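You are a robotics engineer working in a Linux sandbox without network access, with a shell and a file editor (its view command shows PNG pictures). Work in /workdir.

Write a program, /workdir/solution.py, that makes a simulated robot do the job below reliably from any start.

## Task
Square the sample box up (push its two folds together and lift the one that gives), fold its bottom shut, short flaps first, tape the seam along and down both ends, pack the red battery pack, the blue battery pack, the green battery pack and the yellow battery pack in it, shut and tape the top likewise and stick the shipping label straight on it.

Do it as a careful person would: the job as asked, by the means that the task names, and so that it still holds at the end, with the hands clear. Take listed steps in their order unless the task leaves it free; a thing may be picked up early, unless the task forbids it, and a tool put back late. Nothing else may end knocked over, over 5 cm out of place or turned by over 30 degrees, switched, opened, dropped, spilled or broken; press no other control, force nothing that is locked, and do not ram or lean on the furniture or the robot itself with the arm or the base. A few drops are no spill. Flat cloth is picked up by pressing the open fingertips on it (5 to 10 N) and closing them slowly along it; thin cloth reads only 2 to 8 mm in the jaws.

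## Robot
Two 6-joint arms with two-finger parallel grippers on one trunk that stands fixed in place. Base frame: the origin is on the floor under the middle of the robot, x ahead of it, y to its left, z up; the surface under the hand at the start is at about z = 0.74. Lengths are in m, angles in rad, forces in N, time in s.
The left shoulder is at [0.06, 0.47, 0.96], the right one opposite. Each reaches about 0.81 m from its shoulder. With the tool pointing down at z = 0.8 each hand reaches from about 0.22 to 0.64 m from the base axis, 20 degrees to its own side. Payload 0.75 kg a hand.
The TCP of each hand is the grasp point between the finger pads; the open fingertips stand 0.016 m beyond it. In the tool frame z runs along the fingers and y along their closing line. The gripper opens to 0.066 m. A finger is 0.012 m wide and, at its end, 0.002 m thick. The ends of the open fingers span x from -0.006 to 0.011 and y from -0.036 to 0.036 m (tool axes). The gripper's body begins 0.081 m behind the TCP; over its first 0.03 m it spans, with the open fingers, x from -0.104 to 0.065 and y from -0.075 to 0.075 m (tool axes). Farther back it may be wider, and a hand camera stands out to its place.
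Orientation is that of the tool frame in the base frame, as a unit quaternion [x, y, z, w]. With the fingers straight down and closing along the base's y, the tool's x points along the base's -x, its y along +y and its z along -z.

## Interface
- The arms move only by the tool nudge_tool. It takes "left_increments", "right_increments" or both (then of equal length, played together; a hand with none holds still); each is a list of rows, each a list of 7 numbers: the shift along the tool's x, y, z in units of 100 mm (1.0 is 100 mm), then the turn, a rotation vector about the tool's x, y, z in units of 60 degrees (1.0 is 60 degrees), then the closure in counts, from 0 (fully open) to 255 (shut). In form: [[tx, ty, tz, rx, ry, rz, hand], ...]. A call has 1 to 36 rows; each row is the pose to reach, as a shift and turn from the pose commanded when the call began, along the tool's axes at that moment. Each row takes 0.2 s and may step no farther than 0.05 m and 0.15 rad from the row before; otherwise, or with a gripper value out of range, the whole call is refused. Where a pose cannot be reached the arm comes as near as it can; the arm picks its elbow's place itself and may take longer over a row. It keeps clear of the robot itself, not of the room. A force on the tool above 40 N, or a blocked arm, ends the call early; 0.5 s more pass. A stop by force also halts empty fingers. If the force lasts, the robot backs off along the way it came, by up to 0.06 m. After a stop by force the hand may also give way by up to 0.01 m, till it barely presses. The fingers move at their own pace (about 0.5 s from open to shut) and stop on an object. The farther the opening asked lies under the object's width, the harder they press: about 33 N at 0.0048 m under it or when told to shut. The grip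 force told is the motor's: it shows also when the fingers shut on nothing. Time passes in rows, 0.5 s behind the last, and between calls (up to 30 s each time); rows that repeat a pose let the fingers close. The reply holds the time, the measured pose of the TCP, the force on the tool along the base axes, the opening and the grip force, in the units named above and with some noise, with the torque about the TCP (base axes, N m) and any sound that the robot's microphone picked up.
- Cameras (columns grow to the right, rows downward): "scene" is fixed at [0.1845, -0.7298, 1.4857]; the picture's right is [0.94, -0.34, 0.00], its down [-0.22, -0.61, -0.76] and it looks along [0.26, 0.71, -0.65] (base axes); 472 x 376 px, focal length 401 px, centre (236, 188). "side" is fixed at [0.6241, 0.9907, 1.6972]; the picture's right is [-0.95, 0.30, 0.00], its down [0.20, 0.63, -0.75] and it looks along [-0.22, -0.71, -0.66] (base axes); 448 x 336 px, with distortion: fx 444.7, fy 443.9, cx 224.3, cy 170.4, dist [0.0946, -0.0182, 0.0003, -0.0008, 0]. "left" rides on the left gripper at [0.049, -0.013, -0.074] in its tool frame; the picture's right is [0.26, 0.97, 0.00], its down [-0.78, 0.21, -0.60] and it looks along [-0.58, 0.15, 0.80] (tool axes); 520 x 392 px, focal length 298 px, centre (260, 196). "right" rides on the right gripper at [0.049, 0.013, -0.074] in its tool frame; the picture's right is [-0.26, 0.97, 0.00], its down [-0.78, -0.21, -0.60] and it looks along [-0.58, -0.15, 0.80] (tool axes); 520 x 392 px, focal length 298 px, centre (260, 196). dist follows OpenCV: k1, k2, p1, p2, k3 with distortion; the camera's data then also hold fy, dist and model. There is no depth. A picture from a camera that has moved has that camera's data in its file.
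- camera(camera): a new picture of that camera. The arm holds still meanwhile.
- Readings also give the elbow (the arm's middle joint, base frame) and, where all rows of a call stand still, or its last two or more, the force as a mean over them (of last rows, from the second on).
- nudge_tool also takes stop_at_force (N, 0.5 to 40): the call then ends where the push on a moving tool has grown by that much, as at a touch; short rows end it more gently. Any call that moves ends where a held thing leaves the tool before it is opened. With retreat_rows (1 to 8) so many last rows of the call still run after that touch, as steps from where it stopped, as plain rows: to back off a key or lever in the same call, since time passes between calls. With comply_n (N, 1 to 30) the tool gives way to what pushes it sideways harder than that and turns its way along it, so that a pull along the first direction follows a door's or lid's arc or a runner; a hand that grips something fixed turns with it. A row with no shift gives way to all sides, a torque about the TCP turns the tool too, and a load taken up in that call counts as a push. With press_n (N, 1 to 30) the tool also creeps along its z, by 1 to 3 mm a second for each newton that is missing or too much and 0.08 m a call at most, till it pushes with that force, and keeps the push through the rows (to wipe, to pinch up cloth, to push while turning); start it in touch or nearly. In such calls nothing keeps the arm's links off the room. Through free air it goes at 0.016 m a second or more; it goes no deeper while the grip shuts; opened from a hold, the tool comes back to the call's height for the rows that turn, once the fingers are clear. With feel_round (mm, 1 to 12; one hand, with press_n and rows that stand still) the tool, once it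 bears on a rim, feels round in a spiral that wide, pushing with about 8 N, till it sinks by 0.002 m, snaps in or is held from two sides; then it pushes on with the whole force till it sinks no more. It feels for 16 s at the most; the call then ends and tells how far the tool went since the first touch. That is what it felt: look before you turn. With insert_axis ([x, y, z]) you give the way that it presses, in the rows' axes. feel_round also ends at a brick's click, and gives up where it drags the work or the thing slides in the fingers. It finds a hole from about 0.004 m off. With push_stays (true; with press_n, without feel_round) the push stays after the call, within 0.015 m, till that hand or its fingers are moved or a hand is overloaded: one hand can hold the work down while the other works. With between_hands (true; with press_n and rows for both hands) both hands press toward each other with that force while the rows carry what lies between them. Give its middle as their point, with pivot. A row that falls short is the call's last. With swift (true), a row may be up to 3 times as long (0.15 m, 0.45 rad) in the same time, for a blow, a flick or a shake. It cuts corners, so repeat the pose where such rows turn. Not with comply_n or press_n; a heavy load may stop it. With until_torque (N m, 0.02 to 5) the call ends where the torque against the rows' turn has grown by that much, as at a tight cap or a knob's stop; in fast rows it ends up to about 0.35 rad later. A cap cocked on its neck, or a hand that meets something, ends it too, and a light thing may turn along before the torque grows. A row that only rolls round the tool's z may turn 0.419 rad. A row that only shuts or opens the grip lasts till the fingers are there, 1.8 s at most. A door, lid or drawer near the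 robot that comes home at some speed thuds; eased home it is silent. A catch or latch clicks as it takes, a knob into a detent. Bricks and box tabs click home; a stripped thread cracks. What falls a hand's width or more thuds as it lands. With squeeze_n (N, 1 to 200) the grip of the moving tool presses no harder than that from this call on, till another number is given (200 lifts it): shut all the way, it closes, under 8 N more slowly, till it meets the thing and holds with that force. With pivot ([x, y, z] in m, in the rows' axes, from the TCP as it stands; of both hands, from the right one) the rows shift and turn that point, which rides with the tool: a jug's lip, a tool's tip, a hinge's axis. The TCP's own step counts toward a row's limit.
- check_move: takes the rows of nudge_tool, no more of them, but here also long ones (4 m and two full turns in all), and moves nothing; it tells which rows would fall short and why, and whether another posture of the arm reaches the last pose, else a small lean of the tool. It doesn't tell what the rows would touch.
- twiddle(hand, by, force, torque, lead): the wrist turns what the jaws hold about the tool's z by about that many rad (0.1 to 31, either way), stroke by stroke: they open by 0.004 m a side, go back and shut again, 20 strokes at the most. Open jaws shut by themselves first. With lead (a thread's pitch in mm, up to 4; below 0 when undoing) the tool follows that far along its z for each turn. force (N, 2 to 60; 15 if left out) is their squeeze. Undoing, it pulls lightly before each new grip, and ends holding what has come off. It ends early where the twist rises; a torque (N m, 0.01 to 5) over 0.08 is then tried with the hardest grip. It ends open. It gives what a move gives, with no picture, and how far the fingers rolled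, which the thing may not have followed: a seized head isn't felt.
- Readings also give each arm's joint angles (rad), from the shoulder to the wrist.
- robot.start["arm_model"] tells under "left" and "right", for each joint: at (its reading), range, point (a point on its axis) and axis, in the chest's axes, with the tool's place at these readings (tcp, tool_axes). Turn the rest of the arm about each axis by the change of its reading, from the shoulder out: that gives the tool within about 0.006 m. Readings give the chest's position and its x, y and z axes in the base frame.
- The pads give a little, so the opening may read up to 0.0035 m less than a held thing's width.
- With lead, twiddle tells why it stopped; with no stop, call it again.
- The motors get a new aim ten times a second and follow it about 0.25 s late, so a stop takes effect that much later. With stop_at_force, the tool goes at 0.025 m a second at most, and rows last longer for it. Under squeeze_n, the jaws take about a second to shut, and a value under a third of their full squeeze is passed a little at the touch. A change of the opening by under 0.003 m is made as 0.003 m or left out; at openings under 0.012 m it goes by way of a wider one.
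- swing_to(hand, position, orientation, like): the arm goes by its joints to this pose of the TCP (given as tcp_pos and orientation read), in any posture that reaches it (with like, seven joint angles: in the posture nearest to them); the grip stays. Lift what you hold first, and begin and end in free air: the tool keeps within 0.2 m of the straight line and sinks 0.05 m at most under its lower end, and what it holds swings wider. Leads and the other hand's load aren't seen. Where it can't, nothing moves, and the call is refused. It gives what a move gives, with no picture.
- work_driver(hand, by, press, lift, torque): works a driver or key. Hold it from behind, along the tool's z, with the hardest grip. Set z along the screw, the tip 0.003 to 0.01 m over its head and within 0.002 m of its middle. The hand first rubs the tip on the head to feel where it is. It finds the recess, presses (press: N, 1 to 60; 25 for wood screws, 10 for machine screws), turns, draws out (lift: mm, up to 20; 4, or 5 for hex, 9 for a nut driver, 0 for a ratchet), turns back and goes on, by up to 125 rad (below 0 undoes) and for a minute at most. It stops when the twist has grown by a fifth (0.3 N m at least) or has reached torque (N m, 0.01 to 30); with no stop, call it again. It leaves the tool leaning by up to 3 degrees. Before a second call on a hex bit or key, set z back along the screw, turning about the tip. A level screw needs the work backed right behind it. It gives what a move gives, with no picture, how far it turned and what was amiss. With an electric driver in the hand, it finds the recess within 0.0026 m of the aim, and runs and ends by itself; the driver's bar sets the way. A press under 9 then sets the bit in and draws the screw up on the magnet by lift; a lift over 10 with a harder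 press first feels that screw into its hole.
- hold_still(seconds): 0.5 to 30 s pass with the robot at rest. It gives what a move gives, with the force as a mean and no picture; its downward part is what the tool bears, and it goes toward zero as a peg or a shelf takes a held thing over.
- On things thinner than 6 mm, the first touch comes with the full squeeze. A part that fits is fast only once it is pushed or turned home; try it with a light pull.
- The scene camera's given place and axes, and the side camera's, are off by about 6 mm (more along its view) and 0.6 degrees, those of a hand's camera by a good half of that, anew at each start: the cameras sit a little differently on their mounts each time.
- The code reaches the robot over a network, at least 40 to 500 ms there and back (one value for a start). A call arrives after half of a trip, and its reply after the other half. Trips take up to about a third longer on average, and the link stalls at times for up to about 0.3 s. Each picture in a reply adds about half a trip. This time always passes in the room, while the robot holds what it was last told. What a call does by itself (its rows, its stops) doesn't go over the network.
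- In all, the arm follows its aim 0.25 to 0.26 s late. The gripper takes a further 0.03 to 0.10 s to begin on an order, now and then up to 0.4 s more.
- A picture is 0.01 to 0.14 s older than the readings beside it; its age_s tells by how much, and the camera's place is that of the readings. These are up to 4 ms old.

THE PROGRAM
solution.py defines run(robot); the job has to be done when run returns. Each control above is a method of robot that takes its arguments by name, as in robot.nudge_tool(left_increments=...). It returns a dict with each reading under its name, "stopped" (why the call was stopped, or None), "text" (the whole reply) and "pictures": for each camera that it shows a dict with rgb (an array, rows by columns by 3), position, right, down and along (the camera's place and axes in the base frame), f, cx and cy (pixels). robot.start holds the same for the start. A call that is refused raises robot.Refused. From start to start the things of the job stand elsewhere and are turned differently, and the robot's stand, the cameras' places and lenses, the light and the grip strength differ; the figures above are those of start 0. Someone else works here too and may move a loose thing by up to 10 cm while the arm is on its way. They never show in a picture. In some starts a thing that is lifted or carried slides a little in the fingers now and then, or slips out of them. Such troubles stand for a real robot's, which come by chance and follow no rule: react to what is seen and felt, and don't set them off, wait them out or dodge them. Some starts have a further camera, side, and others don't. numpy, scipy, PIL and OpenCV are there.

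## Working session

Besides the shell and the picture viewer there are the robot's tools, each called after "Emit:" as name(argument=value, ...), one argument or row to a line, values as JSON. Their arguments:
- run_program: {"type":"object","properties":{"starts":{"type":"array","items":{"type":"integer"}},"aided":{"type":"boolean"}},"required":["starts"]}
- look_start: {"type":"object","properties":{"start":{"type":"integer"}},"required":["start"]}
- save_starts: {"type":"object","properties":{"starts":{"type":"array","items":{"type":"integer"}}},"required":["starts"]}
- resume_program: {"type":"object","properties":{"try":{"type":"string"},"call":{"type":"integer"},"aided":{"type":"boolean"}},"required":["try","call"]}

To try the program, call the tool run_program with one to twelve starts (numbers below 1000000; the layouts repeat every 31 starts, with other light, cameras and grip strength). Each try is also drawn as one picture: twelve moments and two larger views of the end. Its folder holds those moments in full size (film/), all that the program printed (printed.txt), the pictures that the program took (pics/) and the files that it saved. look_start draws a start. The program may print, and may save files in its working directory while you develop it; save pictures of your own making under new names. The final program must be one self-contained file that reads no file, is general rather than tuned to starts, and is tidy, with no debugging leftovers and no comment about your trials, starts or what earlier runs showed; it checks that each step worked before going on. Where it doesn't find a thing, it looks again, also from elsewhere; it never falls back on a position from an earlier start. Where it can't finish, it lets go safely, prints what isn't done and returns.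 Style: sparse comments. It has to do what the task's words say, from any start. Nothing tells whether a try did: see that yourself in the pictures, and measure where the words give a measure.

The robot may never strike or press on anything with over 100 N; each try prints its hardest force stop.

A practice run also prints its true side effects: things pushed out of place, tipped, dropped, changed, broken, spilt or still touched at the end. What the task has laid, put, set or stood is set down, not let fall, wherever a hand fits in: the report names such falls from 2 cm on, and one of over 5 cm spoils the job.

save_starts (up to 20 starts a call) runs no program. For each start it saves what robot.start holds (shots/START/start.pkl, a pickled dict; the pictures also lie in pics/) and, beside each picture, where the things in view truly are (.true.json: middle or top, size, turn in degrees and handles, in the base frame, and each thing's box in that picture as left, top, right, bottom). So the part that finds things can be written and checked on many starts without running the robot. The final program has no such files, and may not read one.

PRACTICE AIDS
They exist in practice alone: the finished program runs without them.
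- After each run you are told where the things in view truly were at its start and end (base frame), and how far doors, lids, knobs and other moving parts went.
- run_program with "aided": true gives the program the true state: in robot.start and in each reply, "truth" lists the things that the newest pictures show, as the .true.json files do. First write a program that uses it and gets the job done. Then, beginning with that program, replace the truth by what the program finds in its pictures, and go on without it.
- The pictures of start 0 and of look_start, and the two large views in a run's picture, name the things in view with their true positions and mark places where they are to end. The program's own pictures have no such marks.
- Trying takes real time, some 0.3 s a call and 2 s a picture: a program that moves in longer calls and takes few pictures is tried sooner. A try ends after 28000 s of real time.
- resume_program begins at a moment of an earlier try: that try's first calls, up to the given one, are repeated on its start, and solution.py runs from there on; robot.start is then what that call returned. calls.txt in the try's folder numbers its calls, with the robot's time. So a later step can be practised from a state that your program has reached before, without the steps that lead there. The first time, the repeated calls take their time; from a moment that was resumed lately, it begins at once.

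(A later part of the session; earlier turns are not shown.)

```bash
cd /workdir; cat p/a_kin.py p/b_rig.py
```

```text
"""Erects a flat sample box, tapes its bottom, packs four battery packs, tapes its top and labels it."""
from itertools import combinations, product

import cv2
import numpy as np
from scipy.optimize import least_squares, minimize
from scipy.spatial.transform import Rotation as Rot

HANDS = ('left', 'right')
SIDE = {'left': 1, 'right': -1}
OTHER = {'left': 'right', 'right': 'left'}
TABLE = 0.74
OPEN, SHUT = 0, 255
X, Y, Z = np.eye(3)
TIP = np.array([0.003, 0, 0.016])
rad = np.radians


class Trouble(Exception):
    pass


class Stopped(Trouble):
    pass


# ---------------------------------------------------------------- geometry

def unit(v):
    v = np.asarray(v, float)
    return v / np.linalg.norm(v, axis=-1, keepdims=True)


def turn(axis, angle):
    if np.ndim(angle):
        return Rot.from_rotvec(np.outer(angle, axis)).as_matrix()
    return cv2.Rodrigues(np.asarray(axis, float) * angle)[0]


def rotvec(R):
    return Rot.from_matrix(R).as_rotvec()


def pose(p, R=None):
    T = np.eye(4)
    T[:3, 3] = p
    if R is not None:
        T[:3, :3] = R
    return T


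def inv(T):
    return pose(-T[:3, :3].T @ T[:3, 3], T[:3, :3].T)


def apply(T, p):
    return np.asarray(p, float) @ T[:3, :3].T + T[:3, 3]


def shift(T, v):
    return pose(T[:3, 3] + v, T[:3, :3])


def about(p, R):
    return pose(p - R @ p, R)


def frame(z, y):
    z = unit(z)
    y = unit(np.asarray(y, float) - z * np.dot(y, z))
    return np.column_stack([np.cross(y, z), y, z])


def tip(p, z, y, at=TIP):
    """The tool pose that puts the fingertips at p."""
    R = frame(z, y)
    return pose(np.asarray(p) - R @ at, R)


def lean(way, degrees):
    return unit(way) * np.sin(rad(degrees)) - Z * np.cos(rad(degrees))


def flat(x, y, yaw, z=TABLE):
    return pose([x, y, z], turn(Z, yaw))


def plan(T):
    return np.array([T[0, 3], T[1, 3], np.arctan2(T[1, 0], T[0, 0])])


def blend(A, B, t):
    w = rotvec(A[:3, :3].T @ B[:3, :3])
    return pose(A[:3, 3] * (1 - t) + B[:3, 3] * t, A[:3, :3] @ turn(w, t))


def gap(A, B):
    return np.array([np.linalg.norm(A[:3, 3] - B[:3, 3]), np.linalg.norm(rotvec(A[:3, :3].T @ B[:3, :3]))])


def wrap(a, period=2 * np.pi):
    return (a + period / 2) % period - period / 2


def outside(block, points):
    """Signed distance of points from a block, given as its pose and half sizes."""
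    d = np.abs(apply(inv(block[0]), points)) - block[1]
    return np.linalg.norm(np.maximum(d, 0), axis=-1) + np.minimum(d.max(-1), 0)


def camera_pose(picture):
    return pose(picture['position'], frame(picture['along'], picture['down']))


FLIP = pose([0, 0, 0], turn(Z, np.pi))


# ---------------------------------------------------------------- arms

class Arm:
    """Waist, shoulder, elbow and a spherical wrist, with joint offsets, base error and the camera's place."""
    UPPER, CRANK, FORE, HAND = 0.30594, 0.1974, 0.30, 0.1998
    LOW = np.array([-3.054, -1.815, 0.32, -3.054, -1.832, -3.054])
    HIGH = np.array([3.054, 1.2217, 3.106, 3.054, 2.199, 3.054])
    STIFFNESS = np.array([72.0, 330, 220, 60, 65, 15])
    SAG = np.array([0, 0.0235, 0.025, 0.094, 0.07, 0])
    DRAG = np.array([0.0045, 0.0018, 0.006, 0.003, 0.0025, 0.005])
    LOADED_DRAG = np.array([0, 0.015, 0.007, 0.02, 0, 0])
    FINGER = np.array([[0.003, 0.002, 0.009, 0.007], [0.003, 0.007, -0.016, 0.015], [0.003, 0.012, -0.046, 0.022]])
    BODY = np.array([[0, -0.055, -0.087, 0.023], [0, 0.055, -0.087, 0.023], [0, 0, -0.095, 0.035],
                     [0.046, 0, -0.092, 0.025], [-0.05, 0, -0.11, 0.024], [-0.083, 0, -0.115, 0.023],
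                     [0, 0, -0.14, 0.04], [0, 0, -0.2, 0.045]])

    def __init__(self, hand):
        self.sign = -SIDE[hand]
        self.base = np.array([0.06, 0.47 * SIDE[hand], 0.96])
        self.offsets, self.mount, self.eye = np.zeros(6), np.eye(4), np.eye(4)
        self.point, self.free = TIP, 1
        self.carry()

    def carry(self, balls=(), weight=0.0, centre=TIP):
        self.cargo, self.weight, self.centre = np.reshape(balls, (-1, 4)), weight, centre

    def frames(self, q):
        q, s = q.T, self.sign
        R1 = turn(Z, s * q[0])
        elbow = self.base + (R1 @ turn(Y, q[1] + self.CRANK))[..., 2] * self.UPPER
        R3 = R1 @ turn(Y, q[1] + q[2])
        R4 = R3 @ turn(Z, s * q[3])
        return elbow, elbow + R3[..., 2] * self.FORE, R1, R3, R4, R4 @ turn(Y, q[4]) @ turn(Z, s * q[5])

    def fk(self, q):
        _, wrist, *_, R = self.frames(q)
        return pose(wrist + R[:, 2] * self.HAND, R)

    def joints(self, q):
        elbow, wrist, R1, R3, R4, R6 = self.frames(q)
        s = self.sign
        return (np.array([self.base, self.base, elbow, wrist, wrist, wrist]),
                np.array([s * Z, R1[:, 1], R1[:, 1], s * R3[:, 2], R4[:, 1], s * R6[:, 2]]))

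    def levers(self, q, point):
        """How a point on the tool moves with each joint."""
        points, axes = self.joints(q)
        return np.cross(axes, apply(self.fk(q), point) - points)

    def ik(self, T):
        s = self.sign
        w = T[:3, 3] - T[:3, 2] * self.HAND - self.base
        d = np.linalg.norm(w)
        if not 0.05 < d < self.UPPER + self.FORE - 1e-4:
            return []
        a = np.arccos((d * d + self.UPPER ** 2 - self.FORE ** 2) / (2 * d * self.UPPER))
        b = np.arccos((d * d + self.FORE ** 2 - self.UPPER ** 2) / (2 * d * self.FORE))
        yaw, slope = np.arctan2(w[1], w[0]), np.arctan2(np.hypot(w[0], w[1]), w[2])
        shoulder = slope - a - self.CRANK
        M = (turn(Z, yaw) @ turn(Y, slope + b)).T @ T[:3, :3]
        bend = np.arccos(np.clip(M[2, 2], -1, 1))
        return [np.array([s * yaw, shoulder, slope + b - shoulder, s * np.arctan2(k * M[1, 2], k * M[0, 2]),
                          k * bend, s * np.arctan2(k * M[2, 1], -k * M[2, 0])]) for k in (1, -1)]

    @staticmethod
    def nearest(postures, near):
        found = [near + wrap(q - near) for q in postures]
        return min(found, key=lambda q: np.abs(q - near).sum(), default=None)

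    def tool(self, q):
        return self.mount @ self.fk(q + self.offsets)

    def postures(self, T):
        return [wrap(q - self.offsets) for q in self.ik(inv(self.mount) @ T)]

    def margin(self, q):
        return min((q - self.LOW).min(), (self.HIGH - q).min())

    def track(self, q, poses):
        """The postures that lead from q through the poses, or None."""
        out = []
        for T in poses:
            q = self.nearest(self.postures(T), q)
            if q is None or self.margin(q) < 0:
                return None
            out.append(q)
        return np.array(out)

    def moved(self, q, by):
        """The posture with the fingertips moved and the wrist's joints left as they are."""
        q = q.copy()
        goal = apply(self.tool(q), TIP) + by
        for _ in range(6):
            q[:3] += np.linalg.solve(self.levers(q + self.offsets, TIP)[:3].T, goal - apply(self.tool(q), TIP))
        return q

    def lead(self, q, heading, force):
        """How far the command must lie ahead of the soft joints, for weight, friction and a force to be exerted."""
        points, axes = self.joints(q)
        weight = self.levers(q, -0.11 * Z)[:, 2]
        for mass, k in ((0.6, 2), (0.4, 3)):
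            weight[:k] += mass * np.cross(axes, points[k] - points)[:k, 2]
        torque = self.levers(q, self.point) @ force + self.levers(q, self.centre)[:, 2] * self.weight
        return weight * self.SAG + heading * (self.DRAG + np.abs(weight) * self.LOADED_DRAG) + torque / self.STIFFNESS

    def balls(self, Q, width, fingers=True):
        """Centres and radii of balls that cover the arm and its load, for each posture."""
        elbow, wrist, *_, R = self.frames(np.atleast_2d(Q) + self.offsets)
        finger = self.FINGER + [0, width / 2, 0, 0]
        hand = np.vstack([finger, finger * [1, -1, 1, 1], self.cargo, self.BODY]) if fingers else self.BODY
        t = np.linspace(0, 0.8, 5)[:, None]
        centres = np.concatenate([wrist[:, None] + (hand[:, :3] + Z * self.HAND) @ R.transpose(0, 2, 1),
                                  elbow[:, None] + (wrist - elbow)[:, None] * t], 1)
        return apply(self.mount, centres), np.r_[hand[:, 3], np.full(5, 0.042)]


class Rig:
    """Both arms, commanded in calibrated base coordinates, with a force that the fingertips are to exert."""

    def __init__(self, robot):
        self.robot = robot
        self.arm = {h: Arm(h) for h in HANDS}
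        self.q, self.width = {}, {}
        self.take(robot.start)
        self.sent, self.goal, self.trim, self.heading, self.push = {}, {}, {}, {}, {}
        self.grip = {h: OPEN for h in HANDS}
        self.blocks = {'platform': [(pose([0, 0, 0.433]), [0.17, 0.6, 0.4])],
                       'back row': [(pose([0.98, 0, 0.74]), [0.3, 1.0, 0.09]), (pose([1.03, 0, 0.74]), [0.3, 1.0, 0.3])]}
        self.lens = {}
        for h, arm in self.arm.items():
            self.lens[h] = arm.eye = inv(arm.fk(self.q[h])) @ camera_pose(robot.start['pictures'][h])
        self.floor = 0.86
        self.random = np.random.default_rng(0)
        self.restart()

    def restart(self):
        for h in HANDS:
            self.sent[h], self.goal[h] = self.q[h], self.q[h]
            self.trim[h], self.heading[h], self.push[h] = np.zeros(6), np.zeros(6), np.zeros(3)

    def take(self, reply):
        self.last = reply
        for h, arm in self.arm.items():
            rough = np.delete(reply[h + '_joint angles'], 2)
            T = pose(reply[h + '_tcp_pos'], Rot.from_quat(reply[h + '_orientation']).as_matrix())
            q = arm.nearest(arm.ik(T), rough)
            self.q[h] = q if q is not None and np.abs(q - rough).max() < 0.01 else rough
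            self.width[h] = reply[h + '_width']

    def now(self, h):
        return self.arm[h].tool(self.q[h])

    def aim(self, h):
        return self.arm[h].tool(self.goal[h])

    def miss(self, h):
        point = self.arm[h].point
        return apply(self.now(h), point) - apply(self.aim(h), point)

    def force(self, h):
        return np.array(self.last[h + '_wrist_force'])

    def play(self, tracks, grips=None, pushes=None, **options):
        """Runs joint tracks of equal length."""
        count = len(next(iter(tracks.values())))
        for first in range(0, count, 36):
            rows = {}
            for h, track in tracks.items():
                arm = self.arm[h]
                back = inv(arm.fk(self.sent[h]))
                rows[h + '_increments'] = []
                self.grip[h] = (grips or {}).get(h, self.grip[h])
                for k in range(first, min(count, first + 36)):
                    self.heading[h] = np.clip(self.heading[h] + (track[k] - self.goal[h]) / 0.006, -1, 1)
                    self.goal[h] = track[k]
                    if pushes:
                        self.push[h] = pushes[h][k]
                    self.sent[h] = track[k] + self.trim[h] + arm.lead(track[k], self.heading[h], self.push[h])
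                    D = back @ arm.fk(self.sent[h])
                    row = np.r_[D[:3, 3] * 10, rotvec(D[:3, :3]) * 3 / np.pi, self.grip[h]]
                    rows[h + '_increments'].append(row.tolist())
            self.take(self.robot.nudge_tool(**rows, **options))
            if self.last['stopped']:
                for h in tracks:
                    self.sent[h] = self.goal[h] = self.q[h]
                    self.trim[h], self.push[h] = np.zeros(6), np.zeros(3)
                raise Stopped(self.last['stopped'])

    def follow(self, paths, step=0.02, swing=0.08, rest=0, grips=None, **options):
        """Moves in straight lines through stations, each a pose or a (pose, force); both hands keep in step."""
        legs = {h: [(self.aim(h), self.push[h])] + [S if isinstance(S, tuple) else (S, np.zeros(3))
                                                    for S in (P if isinstance(P, list) else [P])]
                for h, P in paths.items()}
        poses, pushes = {h: [] for h in legs}, {h: [] for h in legs}
        for k in range(1, len(next(iter(legs.values())))):
            sizes = [(*gap(P[k - 1][0], P[k][0]), np.linalg.norm(P[k][1] - P[k - 1][1])) for P in legs.values()]
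            n = max(1, int(np.ceil((np.array(sizes) / [step, swing, 3.0]).max() - 1e-6)))
            for (h, P), t in product(legs.items(), np.arange(1, n + 1) / n):
                poses[h].append(blend(P[k - 1][0], P[k][0], t))
                pushes[h].append(P[k - 1][1] * (1 - t) + P[k][1] * t)
        tracks = {h: self.arm[h].track(self.goal[h], P + P[-1:] * rest) for h, P in poses.items()}
        for h, track in tracks.items():
            if track is None:
                raise Trouble('the %s hand cannot reach %s' % (h, poses[h][-1][:3, 3].round(2)))
        self.play(tracks, grips, {h: F + F[-1:] * rest for h, F in pushes.items()}, **options)

    def sweep(self, h, *postures, grip=None, step=0.035):
        """Moves along straight lines in joint space."""
        arm, track = self.arm[h], [self.goal[h]]
        for q in postures:
            fine = np.linspace(track[-1], q, 9)
            sizes = [gap(arm.fk(a), arm.fk(b)) / [step, step * 3.3] for a, b in zip(fine, fine[1:])]
            n = max(1, int(np.ceil(8 * max(np.max(sizes), np.abs(fine[1] - fine[0]).max() / 0.16))))
            track += list(np.linspace(track[-1], q, n + 1)[1:])
        self.trim[h], self.push[h] = self.trim[h] * 0.5, np.zeros(3)
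        self.play({h: track[1:]}, None if grip is None else {h: grip})

    def settle(self, *hands, tries=3, near=0.0012):
        """Trims the command until the readings agree with the goal."""
        for _ in range(tries):
            off = [h for h in hands if (gap(self.now(h), self.aim(h)) > [near, near * 10]).any()]
            if not off:
                break
            for h in off:
                self.trim[h] = np.clip(self.trim[h] + 0.8 * (self.goal[h] - self.q[h]), -0.06, 0.06)
            self.play({h: [self.goal[h]] for h in off})

    def steer(self, h, free):
        """Trims away the error of the working point, except along the way in which it presses."""
        arm, e = self.arm[h], -self.miss(h)
        w = rotvec(self.aim(h)[:3, :3] @ self.now(h)[:3, :3].T)
        q = self.goal[h] + arm.offsets
        J = np.vstack([arm.levers(q, arm.point).T, 0.15 * arm.joints(q)[1].T])
        step = np.linalg.solve(J.T @ J + 1e-4 * np.eye(6), J.T @ np.r_[e - free * (e @ free), w * 0.15])
        self.trim[h] = np.clip(self.trim[h] + 0.7 * step, -0.06, 0.06)

    def wait(self, seconds):
        self.take(self.robot.hold_still(seconds=float(seconds)))

    def jaws(self, h, count):
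        self.play({h: [self.goal[h]] * 2}, {h: count})

    def room(self, h, Q, floor=None, fingers=True, skip=()):
        """The least distance from things and from the other arm, for each posture."""
        centres, radii = self.arm[h].balls(Q, self.width[h], fingers)
        d = centres[..., 2] - (self.floor if floor is None else floor)
        for name, blocks in self.blocks.items():
            for block in blocks * (name not in skip):
                d = np.minimum(d, outside(block, centres))
        if OTHER[h] not in skip:
            others, sizes = self.arm[OTHER[h]].balls(self.goal[OTHER[h]], self.width[OTHER[h]])
            d = np.minimum(d, (np.linalg.norm(centres[:, :, None] - others[0], axis=-1) - sizes).min(-1) - 0.005)
        return (d - radii).min(1)

    def route(self, h, q):
        """The shortest clear way found through a few random postures."""
        arm, start = self.arm[h], self.goal[h]
        ends = self.room(h, [start, q])

        def clear(way):
            Q = np.vstack([np.linspace(a, b, int(np.abs(b - a).max() / 0.04) + 2) for a, b in zip(way, way[1:])])
            need = np.min([end - 0.002 + 0.06 * np.abs(Q - e).max(1) for end, e in zip(ends, (start, q))], 0)
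            return (self.room(h, Q) >= np.minimum(need, 0.025)).all()

        def between(t, spread):
            noise = self.random.normal(size=6) * [0.5, 0.5, 0.5, 1, 1, 0.7] - [0.4, 0.5, 0, 0, 0, 0]
            return np.clip(start + (q - start) * t + noise * spread, arm.LOW + 0.05, arm.HIGH - 0.05)

        if clear([start, q]):
            return [q]
        for spread in (0.3, 0.6, 1.0, 1.5):
            ways = [[start, between(self.random.random(), spread), q] for _ in range(120)]
            ways += [[start, between(0.1, spread), between(0.9, spread), q] for _ in range(240)]
            for way in sorted(ways, key=lambda w: np.linalg.norm(np.diff(w, axis=0), axis=1).sum()):
                if self.room(h, way[1:-1]).min() > 0.015 and clear(way):
                    return way[1:]
        raise Trouble('there is no clear way for the %s hand' % h)

    def go(self, h, q, grip=None, step=0.035):
        """Moves through free air."""
        self.sweep(h, *self.route(h, q), grip=grip, step=step)
        if np.abs(self.q[h] - q).max() > 0.3:
            T = self.arm[h].fk(q)
            self.take(self.robot.swing_to(hand=h, position=T[:3, 3].tolist(), like=np.insert(q, 2, 0).tolist(),
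                                          orientation=Rot.from_matrix(T[:3, :3]).as_quat().tolist()))
            self.sent[h] = self.goal[h] = q

    def choose(self, h, paths, costs=None, skip=()):
        """Of several paths, each starting in free air: the index of the easiest, its first posture and its cost."""
        arm, found = self.arm[h], []
        for k, path in enumerate(paths):
            path = path[:1] + [blend(A, B, t) for A, B in zip(path, path[1:])
                               for t in np.linspace(0, 1, 2 + int(gap(A, B)[1] / 0.5))[1:]]
            for q in arm.postures(path[0]):
                Q = arm.track(q, path)
                if Q is None:
                    continue
                air = self.room(h, Q[0], skip=[name for name in skip if name in HANDS])[0]
                body = self.room(h, Q, TABLE + 0.01, False, skip).min()
                cost = np.abs(q - self.goal[h]) @ [0.2, 0.2, 0.2, 0.3, 0.2, 0.15] + 0.3 * np.abs(Q[:, 3]).max()
                cost += 10 * max(0, 0.25 - arm.margin(Q)) + 5 * max(0, 0.35 - np.abs(Q[:, 4]).min())
                cost += 200 * max(0, 0.012 - min(air, body)) + 0.3 * np.abs(np.diff(Q[:, 3], prepend=q[3])).max()
                if min(air, body) > -0.004:
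                    found.append((k, q, cost + (0 if costs is None else costs[k])))
        if not found:
            raise Trouble('the %s hand cannot get to its work' % h)
        return min(found, key=lambda e: e[2])

    def enter(self, h, paths, grip=None, costs=None, skip=()):
        k, q, _ = self.choose(h, paths, costs, skip)
        self.go(h, q, grip)
        return k

    def park(self, h):
        self.go(h, np.array([0.35, -0.35, 1.75, 0, 1.65, 0.35]), OPEN)

    def shoot(self, h):
        """A picture with the fingers and the other arm masked out, and the posture that it was taken in."""
        arm, other = self.arm[h], OTHER[h]
        self.play({h: [self.goal[h]] * 3})
        picture = self.robot.camera(camera=h)['pictures'][h]
        q = arm.nearest(arm.ik(camera_pose(picture) @ inv(self.lens[h])), self.q[h])
        q = self.q[h] if q is None or np.abs(q - self.q[h]).max() > 0.05 else q
        view = View(picture, arm.tool(q) @ arm.eye)
        if self.grip[h] == OPEN:
            view.free *= arm.free
        centres, radii = self.arm[other].balls(self.q[other], self.width[other])
        depths = apply(inv(view.place), centres[0])[:, 2]
        for uv, radius, depth in zip(view.project(centres[0]), radii, depths):
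            if depth > 0.05:
                cv2.circle(view.free, tuple(map(int, uv)), int((radius + 0.01) / depth * view.f), 0, -1)
        return view, q

    def look(self, h, target, way=None, far=0.28):
        """A view of the target from a place that is easy to reach, if possible along the given way."""
        arm, paths, costs = self.arm[h], [], []
        sight = arm.eye[:3, :3] @ unit([0, -0.15, 1])
        for heading, pitch, more in product(np.arange(18) * np.pi / 9, (-20, -5, 10), (0, 0.06)):
            R = turn(Z, heading) @ frame(lean(X, pitch), Y)
            paths.append([pose(target - R @ (sight * (far + more) + arm.eye[:3, 3]), R)])
            costs.append(3 * more + (0.01 * pitch if way is None else 3 * np.linalg.norm(R @ sight - unit(way))))
        self.enter(h, paths, OPEN, costs)
        return self.shoot(h)[0]
```

```bash
cd /workdir; cat p/c_see.py
```

```text
# ---------------------------------------------------------------- pictures

def sample(image, uv):
    shape = uv.shape[:-1]
    uv = uv.reshape(-1, 2).astype(np.float32)
    grid = np.pad(uv, ((0, -len(uv) % 512 or 512), (0, 0))).reshape(-1, 512, 2)
    values = cv2.remap(image, grid, None, cv2.INTER_LINEAR, borderValue=0)
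    return values.reshape(-1, *image.shape[2:])[:len(uv)].reshape(shape + image.shape[2:])


def strokes(lines, spacing=0.005):
    """Points along straight lines, and their directions."""
    points, ways = [], []
    for a, b in np.asarray(lines, float):
        n = max(2, int(np.linalg.norm(b - a) / spacing))
        points.append(a + np.outer((np.arange(n) + 0.5) / n, b - a))
        ways.append(np.tile(unit(b - a), (n, 1)))
    return np.vstack(points), np.vstack(ways)


class View:
    def __init__(self, picture, place):
        self.picture, self.rgb = picture, np.asarray(picture['rgb'], np.uint8)
        self.f, self.middle = picture['f'], np.array([picture['cx'], picture['cy']]) - 0.5
        self.place = place
        self.free = np.ones(self.rgb.shape[:2], np.float32)
        self.free[[0, -1]] = self.free[:, [0, -1]] = 0
        self.reliefs = {}
        tone = np.log(cv2.GaussianBlur(self.rgb.astype(np.float32), (0, 0), 0.7) + 12)
        self.tone = tone - 0.45 * tone.mean(2, keepdims=True)

    def project(self, points):
        p = apply(inv(self.place), points)
        return p[..., :2] / np.maximum(p[..., 2:], 0.01) * self.f + self.middle

    def rays(self, uv):
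        return unit(np.c_[(uv - self.middle) / self.f, np.ones(len(uv))]) @ self.place[:3, :3].T

    def ground(self, uv, height):
        rays = self.rays(uv)
        return self.place[:3, 3] + rays * ((height - self.place[2, 3]) / np.minimum(rays[:, 2], -1e-3))[:, None]

    def shows(self, points):
        return sample(self.free, self.project(points)) > 0.99

    def relief(self, blur):
        """Edge strength for six directions of the edge's normal."""
        if blur not in self.reliefs:
            dx, dy = (cv2.Sobel(self.tone, -1, *k) / 4 for k in ((1, 0), (0, 1)))
            self.reliefs[blur] = []
            for a in np.arange(6) * np.pi / 6:
                across, along = (np.linalg.norm(dx * np.cos(b) + dy * np.sin(b), axis=2) for b in (a, a + np.pi / 2))
                layer = (np.clip((across - along - 0.02) / 0.1, 0, 1) * self.free).astype(np.float32)
                self.reliefs[blur].append(cv2.GaussianBlur(cv2.dilate(layer, np.ones((blur, blur))), (0, 0), blur / 2))
        return self.reliefs[blur]

    def support(self, model, x, offsets, blur):
        """How well the edges in the picture bear the model out, for each of several shifts."""
        points, ways = model.lines(x)
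        k = np.flatnonzero(model.visible(x, points, self))
        normal = self.normals(points[k], ways[k])[1]
        bins = np.round(np.arctan2(normal[:, 1], normal[:, 0]) * 6 / np.pi).astype(int) % 6
        score = np.zeros(len(offsets))
        for b in set(bins):
            uv = self.project(points[k][bins == b] + offsets[:, None])
            score += (sample(self.relief(blur)[b], uv) - 0.25 * sample(self.free, uv)).sum(1)
        return score

    def normals(self, points, ways):
        uv = self.project(points)
        along = unit(self.project(points + 1e-3 * ways) - uv + 1e-9)
        return uv, along[..., ::-1] * [-1, 1]

    def edges(self, points, ways, reach):
        """For points on lines: the nearest strong edge across the line, the line's normal and the edge's weight."""
        uv, normal = self.normals(points, ways)
        s = np.arange(-reach - 1.5, reach + 1.6, 0.5)
        across = uv[:, None] + normal[:, None] * s[:, None]
        profile = sum(sample(self.tone, across + k * normal[:, None, ::-1] * [1, -1]) for k in (-1.5, 0, 1.5)) / 3
        slope = np.linalg.norm(profile[:, 4:] - profile[:, :-4], axis=-1)
        slope[sample(self.free, across).min(1) < 0.99] = 0
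        left, here, right, s = slope[:, :-2], slope[:, 1:-1], slope[:, 2:], s[3:-3]
        merit = np.sqrt(here) * np.exp(-0.5 * (s / reach) ** 2) * (here > left) * (here >= right)
        k = np.arange(len(uv)), merit.argmax(1)
        fine = 0.25 * (right[k] - left[k]) / np.maximum(2 * here[k] - left[k] - right[k], 1e-6)
        weight = np.clip((here[k] - 0.03) / 0.09, 0, 1) * (merit[k] > 0)
        return uv + normal * (s[k[1]] + np.clip(fine, -0.5, 0.5))[:, None], normal, weight


def snap(views, model, x, spread, reaches=(5, 3, 2, 2)):
    """Fits the parameters of a model to the edges in the views; also gives the share of its lines that were found."""
    guess = x = np.array(x, float)
    for reach in reaches:
        points, ways = model.lines(x)
        found = []
        for view in views:
            k = np.flatnonzero(model.visible(x, points, view) & view.shows(points))
            if len(k):
                found.append((view, k, *view.edges(points[k], ways[k], reach)))
        if sum(len(e[1]) for e in found) < 12:
            return x, 0.0

        def misses(x):
            points = model.lines(x)[0]
            return np.concatenate([((v.project(points[k]) - uv) * n).sum(1) for v, k, uv, n, _ in found])

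        weight = np.concatenate([e[4] for e in found])
        for _ in range(4):
            e = misses(x)
            J = np.column_stack([(misses(x + d) - e) / 0.01 for d in np.diag(spread) * 0.01])
            w = weight / (1 + (e / (0.3 * reach)) ** 2) / reach
            x = x - spread * np.linalg.solve(J.T * w @ J + np.eye(len(x)), J.T * w @ e + (x - guess) / spread)
    return x, float(np.mean(weight * (np.abs(misses(x)) < 1)))


def search(views, model, x, span, twist):
    """Fits a model whose place on the table is known only roughly."""
    x = np.array(x, float)
    step = 0.004 if span < 0.05 else 0.008
    offsets = np.array(list(product(*[np.arange(-span, span + 1e-6, step)] * 2, [0])))
    turns = np.arange(-twist, twist + 1e-6, step * 8)
    score = np.array([sum(v.support(model, x + np.eye(len(x))[2] * a, offsets, 3 if span < 0.05 else 6) for v in views)
                      for a in turns])
    fits = []
    for _ in range(3):
        i, j = np.unravel_index(score.argmax(), score.shape)
        fits.append(snap(views, model, x + np.r_[offsets[j, :2], turns[i], np.zeros(len(x) - 3)], model.spread,
                         (7, 5, 3, 2, 2)))
        score[np.ix_(np.abs(turns - turns[i]) < 0.07, np.linalg.norm(offsets - offsets[j], axis=1) < 0.009)] = -1e9
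    return max(fits, key=lambda fit: fit[1])


def ground_map(height, step):
    x, y = np.meshgrid(np.arange(0.15, 0.8, step), np.arange(-0.85, 0.6, step), indexing='ij')
    return np.stack([x, y, np.full_like(x, height)], -1)


def shade(rgb, name):
    r, g, b = np.moveaxis(np.log(cv2.GaussianBlur(rgb.astype(np.float32), (0, 0), 0.8) + 6), -1, 0)
    rg, gb = r - g, g - b
    brown = (rg > 0.12) & (rg < 0.5) & (gb > 0.12) & (gb < 0.66) & (r > 3.7)
    if name == 'card':
        return brown * np.clip((r - np.median(r[brown]) if brown.any() else 0) * 1.5 + 0.5, 0, 1)
    return {'red': (rg > 0.58) & (gb < 0.3), 'blue': (rg < -0.22) & (gb < -0.24), 'green': (rg < -0.22) & (gb > 0.15),
            'yellow': (gb > 0.85) & (rg < 0.42) & (gb > 2.6 * rg), 'brown': brown,
            'white': (np.abs(rg - 0.03) < 0.12) & (np.abs(gb - 0.06) < 0.14) & (g > 4.95)}[name]


def top_view(views, name, height, step):
    """How much of a shade the views show at each place of a level plane, and whether any of them shows it."""
    grid = ground_map(height, step)
    total, count = np.zeros((2, *grid.shape[:2]), np.float32)
    for view in views:
        uv = view.project(grid)
        rays = grid - view.place[:3, 3]
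        weight = sample(view.free, uv) * (unit(rays)[..., 2] ** 4 * (rays[..., 2] < 0))
        total += weight * sample(shade(view.rgb, name).astype(np.float32), uv)
        count += weight
    return grid, total / np.maximum(count, 1e-6), count > 0.02


def spots(views, model, x, span, step=0.003):
    """The two places near x where the model's shape shows best in its shade."""
    grid, field, seen = top_view(views, model.shade, TABLE + model.height, step)
    field = np.where(seen, field, 0.3 if model.shade == 'card' else 0).astype(np.float32)
    n = int(model.radius / step) + 6
    local = np.stack(np.meshgrid(*[np.arange(-n, n + 1) * step] * 2, indexing='ij'), -1)
    turns, scores, found = x[2] + np.arange(-model.twist, model.twist, 0.07), [], []
    for a in turns:
        inside = model.shape(local @ turn(Z, a)[:2, :2]).astype(np.float32)
        ring = cv2.dilate(inside, np.ones((9, 9))) - inside
        scores.append(cv2.filter2D(field, -1, inside / inside.sum() - ring / ring.sum(), borderType=cv2.BORDER_CONSTANT))
    score = np.where(np.linalg.norm(grid[..., :2] - x[:2], axis=-1) < span, np.max(scores, 0), -1)
    for _ in range(2):
        k = np.unravel_index(score.argmax(), score.shape)
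        found.append(np.r_[grid[k][:2], turns[np.argmax([layer[k] for layer in scores])], x[3:]])
        score[np.linalg.norm(grid - grid[k], axis=-1) < 0.04] = -1
    return found


# ---------------------------------------------------------------- things

def hidden(points, eye, blocks):
    behind = np.zeros(len(points), bool)
    for T, half in blocks:
        p = apply(inv(T), points)
        d = apply(inv(T), eye) - p + 1e-9
        t = (np.multiply.outer([[-1], [1]], np.maximum(np.asarray(half) - 2e-4, 0)) - p) / d
        behind |= t.min(0).max(1).clip(1e-4) < t.max(0).min(1).clip(None, 1)
    return behind


class Solid:
    """A thing made of blocks, outlined by their silhouettes. Parameters: x, y, yaw and an error of height."""
    spread = np.array([0.01, 0.01, 0.1, 0.001])
    shade, enough, rims = None, 0.5, {}

    @classmethod
    def rim(cls, half):
        key = tuple(half)
        if key not in cls.rims:
            rows = []
            for k, s, t in product(range(3), (1, -1), (1, -1)):
                way, a, b = np.roll(np.eye(3), -k, 0) * [[1], [s], [t]]
                if half[k] > 0.004:
                    points, ways = strokes([[(a + b - way) * half, (a + b + way) * half]], 0.007)
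                    rows.append(np.stack([points, ways, ways * 0 + a, ways * 0 + b]))
            cls.rims[key] = np.concatenate(rows, 1)
        return cls.rims[key]

    def outline(self, x):
        parts = [self.rim(half) @ T[:3, :3].T + np.outer([1, 0, 0, 0], T[:3, 3])[:, None] for T, half in self.blocks(x)]
        return np.concatenate(parts, 1)

    def lines(self, x):
        return self.outline(x)[:2]

    def visible(self, x, points, view):
        eye = view.place[:3, 3]
        facing = (self.outline(x)[2:] * (eye - points)).sum(-1) > 0
        return (facing[0] != facing[1]) & ~hidden(points, eye, self.blocks(x))

    def bulk(self, x):
        return self.blocks(x)

    def refine(self, views, x):
        return search(views, self, x, 0.012, 0.065)

    def fit(self, views, x, span):
        """The parameters, and a score up to 1."""
        if span < 0.02:
            return self.refine(views, x)
        guesses = spots(views, self, x, span) if self.shade else [search(views, self, x, min(span, 0.12), 0.4)[0]]
        return max((self.refine(views, guess) for guess in guesses), key=lambda fit: fit[1])


class Slab(Solid):
    """A level block of one shade whose top is at the given height."""
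    twist = np.pi / 2

    def __init__(self, shade, size, height):
        self.shade, self.half, self.height = shade, np.array(size) / 2, height
        self.radius = np.linalg.norm(self.half)

    def shape(self, p):
        return (np.abs(p) < self.half[:2]).all(-1)

    def place(self, x):
        return flat(*x[:3], TABLE + self.height - self.half[2] + x[3])

    def blocks(self, x):
        return [(self.place(x), self.half)]

    def cover(self, views, x):
        """The share of the top that shows the shade."""
        points = apply(self.place(x), np.array(list(product(*[np.linspace(-0.9, 0.9, 9)] * 2, [1]))) * self.half)
        shown = np.concatenate([sample(shade(v.rgb, self.shade).astype(np.float32), v.project(points))[v.shows(points)]
                                for v in views])
        return shown.sum() / max(len(shown), 20)

    def refine(self, views, x):
        x, share = super().refine(views, x)
        return x, share * min(1, self.cover(views, x) / 0.45)


class Pack(Slab):
    THICK = 0.02

    def __init__(self, colour, height=THICK):
        super().__init__(colour, (0.108, 0.051, self.THICK), height)


class Label(Slab):
    """The label on its feeder, with its near end overhanging."""
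    twist = rad(50)

    def __init__(self, height=0.075):
        super().__init__('white', (0.114, 0.076, 0.0005), height)

    def bulk(self, x):
        return self.blocks(x) + [(flat(*x[:3]) @ pose([0.026, 0, 0.0375]), (0.059, 0.06, 0.0375))]


class Carton(Solid):
    """The box on its side, on its end or upright. Further parameters: the skew, and the angles of the flaps at one
    end, inward from straight: the long ones at +y and -y, the short ones at +x and -x."""
    LONG, WIDE, BOARD, FLAP = 0.11, 0.075, 0.0036, 0.075
    RIM, LOW_RIM = 0.0455, 0.0418
    spread = np.array([0.01, 0.01, 0.1, 0.001, 0.03, 0.1, 0.1, 0.1, 0.1])
    enough = 0.3

    def __init__(self, stance, other_end=0):
        self.stance, self.other_end = stance, rad(other_end)

    def place(self, x):
        height, R = {'side': (self.BOARD + self.WIDE * np.cos(x[4]), turn(X, np.pi / 2)),
                     'end': (self.BOARD + self.LONG, turn(Y, -np.pi / 2)),
                     'upright': (self.RIM + (self.BOARD / 2 if self.other_end else self.FLAP), None)}[self.stance]
        return flat(*x[:3], TABLE + x[3] + height) @ pose([0, 0, 0], R)

    def blocks(self, x):
        B, out, t = self.place(x), [], self.BOARD / 2
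        side = np.array([np.sin(x[4]), np.cos(x[4]), 0])
        across = np.cross(side, Z)
        walls = [(k * side * self.WIDE, k * Y, self.LONG, self.RIM) for k in (1, -1)]
        walls += [(k * X * self.LONG, k * across, self.WIDE, self.LOW_RIM) for k in (1, -1)]
        for (middle, normal, half, rim), angle in zip(walls, x[5:]):
            W = B @ pose(middle + normal * t, frame(Z, normal))
            out.append((W, (half, t, rim)))
            for end, a in ((1, angle), (-1, self.other_end)):
                hinge = W @ pose(end * rim * Z, turn(X, end * a))
                out.append((hinge @ pose(end * Z * self.FLAP / 2), (half - 0.002, t, self.FLAP / 2)))
        return out

    def bulk(self, x):
        return self.blocks(x) + [(self.place(x), (self.LONG, self.WIDE * np.cos(x[4]), 0.02))]

    def refine(self, views, x):
        x = super().refine(views, x)[0]
        for k in range(4, 9):
            trials = x + np.outer(np.arange(-12, 13) * (0.025 if k == 4 else 0.07), np.eye(9)[k])
            x = max(trials, key=lambda t: sum(v.support(self, t, np.zeros((1, 3)), 3)[0] for v in views)
                    - 5 * abs(t[k] - x[k]))
        return snap(views, self, x, self.spread)


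class FlatCarton(Carton):
    spread = np.r_[Solid.spread, [0.002] * 5]
    shade, height, radius, twist = 'card', 0.011, 0.23, rad(60)
    REST = 0, rad(88), 0, 0, 0, 0

    def __init__(self):
        super().__init__('side')

    def shape(self, p):
        return (np.abs(p) < [0.185, 0.12]).all(-1)

    def bulk(self, x):
        return [(flat(*x[:3], TABLE + 0.006), (0.187, 0.121, 0.006))]

    def refine(self, views, x):
        return Solid.refine(self, views, x)


class Gun(Solid):
    """The tape gun on its side: the head at +x, the roll on top."""
    ROLL, ROLLER = np.array([0.037, 0.0095, 0.029]), np.array([0.1425, -0.0505, 0.029])
    HANDLE = pose([-0.0893, -0.017, 0.029]), (0.0642, 0.0095, 0.0175)
    CIRCLES = (0.054, 0.053), (0.054, 0.005), (0.037, 0.055)
    BALLS = np.array([[*ROLL, 0.058], [0.12, -0.03, 0.029, 0.04], [-0.09, -0.017, 0.029, 0.022],
                      [-0.135, -0.017, 0.029, 0.022]])
    shade, height, radius, twist = 'red', 0.05, 0.17, np.pi

    def shape(self, p):
        handle = (np.abs(p - self.HANDLE[0][:2, 3]) < self.HANDLE[1][:2]).all(-1)
        return handle | (np.linalg.norm(p - self.ROLL[:2], axis=-1) < 0.037)

    def place(self, x):
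        return flat(*x[:3], TABLE + x[3])

    def blocks(self, x):
        return [(self.place(x) @ self.HANDLE[0], self.HANDLE[1])]

    def bulk(self, x):
        return self.blocks(x) + [(self.place(x) @ pose([0.07, 0, 0.029]), (0.09, 0.066, 0.029))]

    def outline(self, x):
        a = np.arange(60) * np.pi / 30
        out = np.c_[np.cos(a), np.sin(a), 0 * a]
        rings = [np.stack([np.r_[self.ROLL[:2], z] + r * out, np.cross(Z, out), out * (r > 0.05) - Z * (r < 0.05),
                           0 * out + Z * np.sign(z - 0.029)]) for r, z in self.CIRCLES]
        T = self.place(x)
        rings = np.concatenate(rings, 1) @ T[:3, :3].T + np.outer([1, 0, 0, 0], T[:3, 3])[:, None]
        return np.concatenate([super().outline(x), rings], 1)

    def visible(self, x, points, view):
        core = [(self.place(x) @ pose(self.ROLL, turn(Z, a)), (0.0375, 0.0375, 0.024)) for a in (0, 0.52, 1.05)]
        return super().visible(x, points, view) & ~hidden(points, view.place[:3, 3], core)


class HeldGun(Gun):
    """The gun as it may have shifted and turned in the fingers."""
    PINCH = np.array([-0.03, -0.017, 0.0065])
    spread = np.array([0.004, 0.0005, 0.003, 0.01, 0.06, 0.01])

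    def __init__(self, expected):
        self.expected = expected

    def place(self, x):
        return self.expected @ shift(about(self.PINCH + [-0.007, 0, 0.015], turn(x[3:], 1)), x[:3])
```

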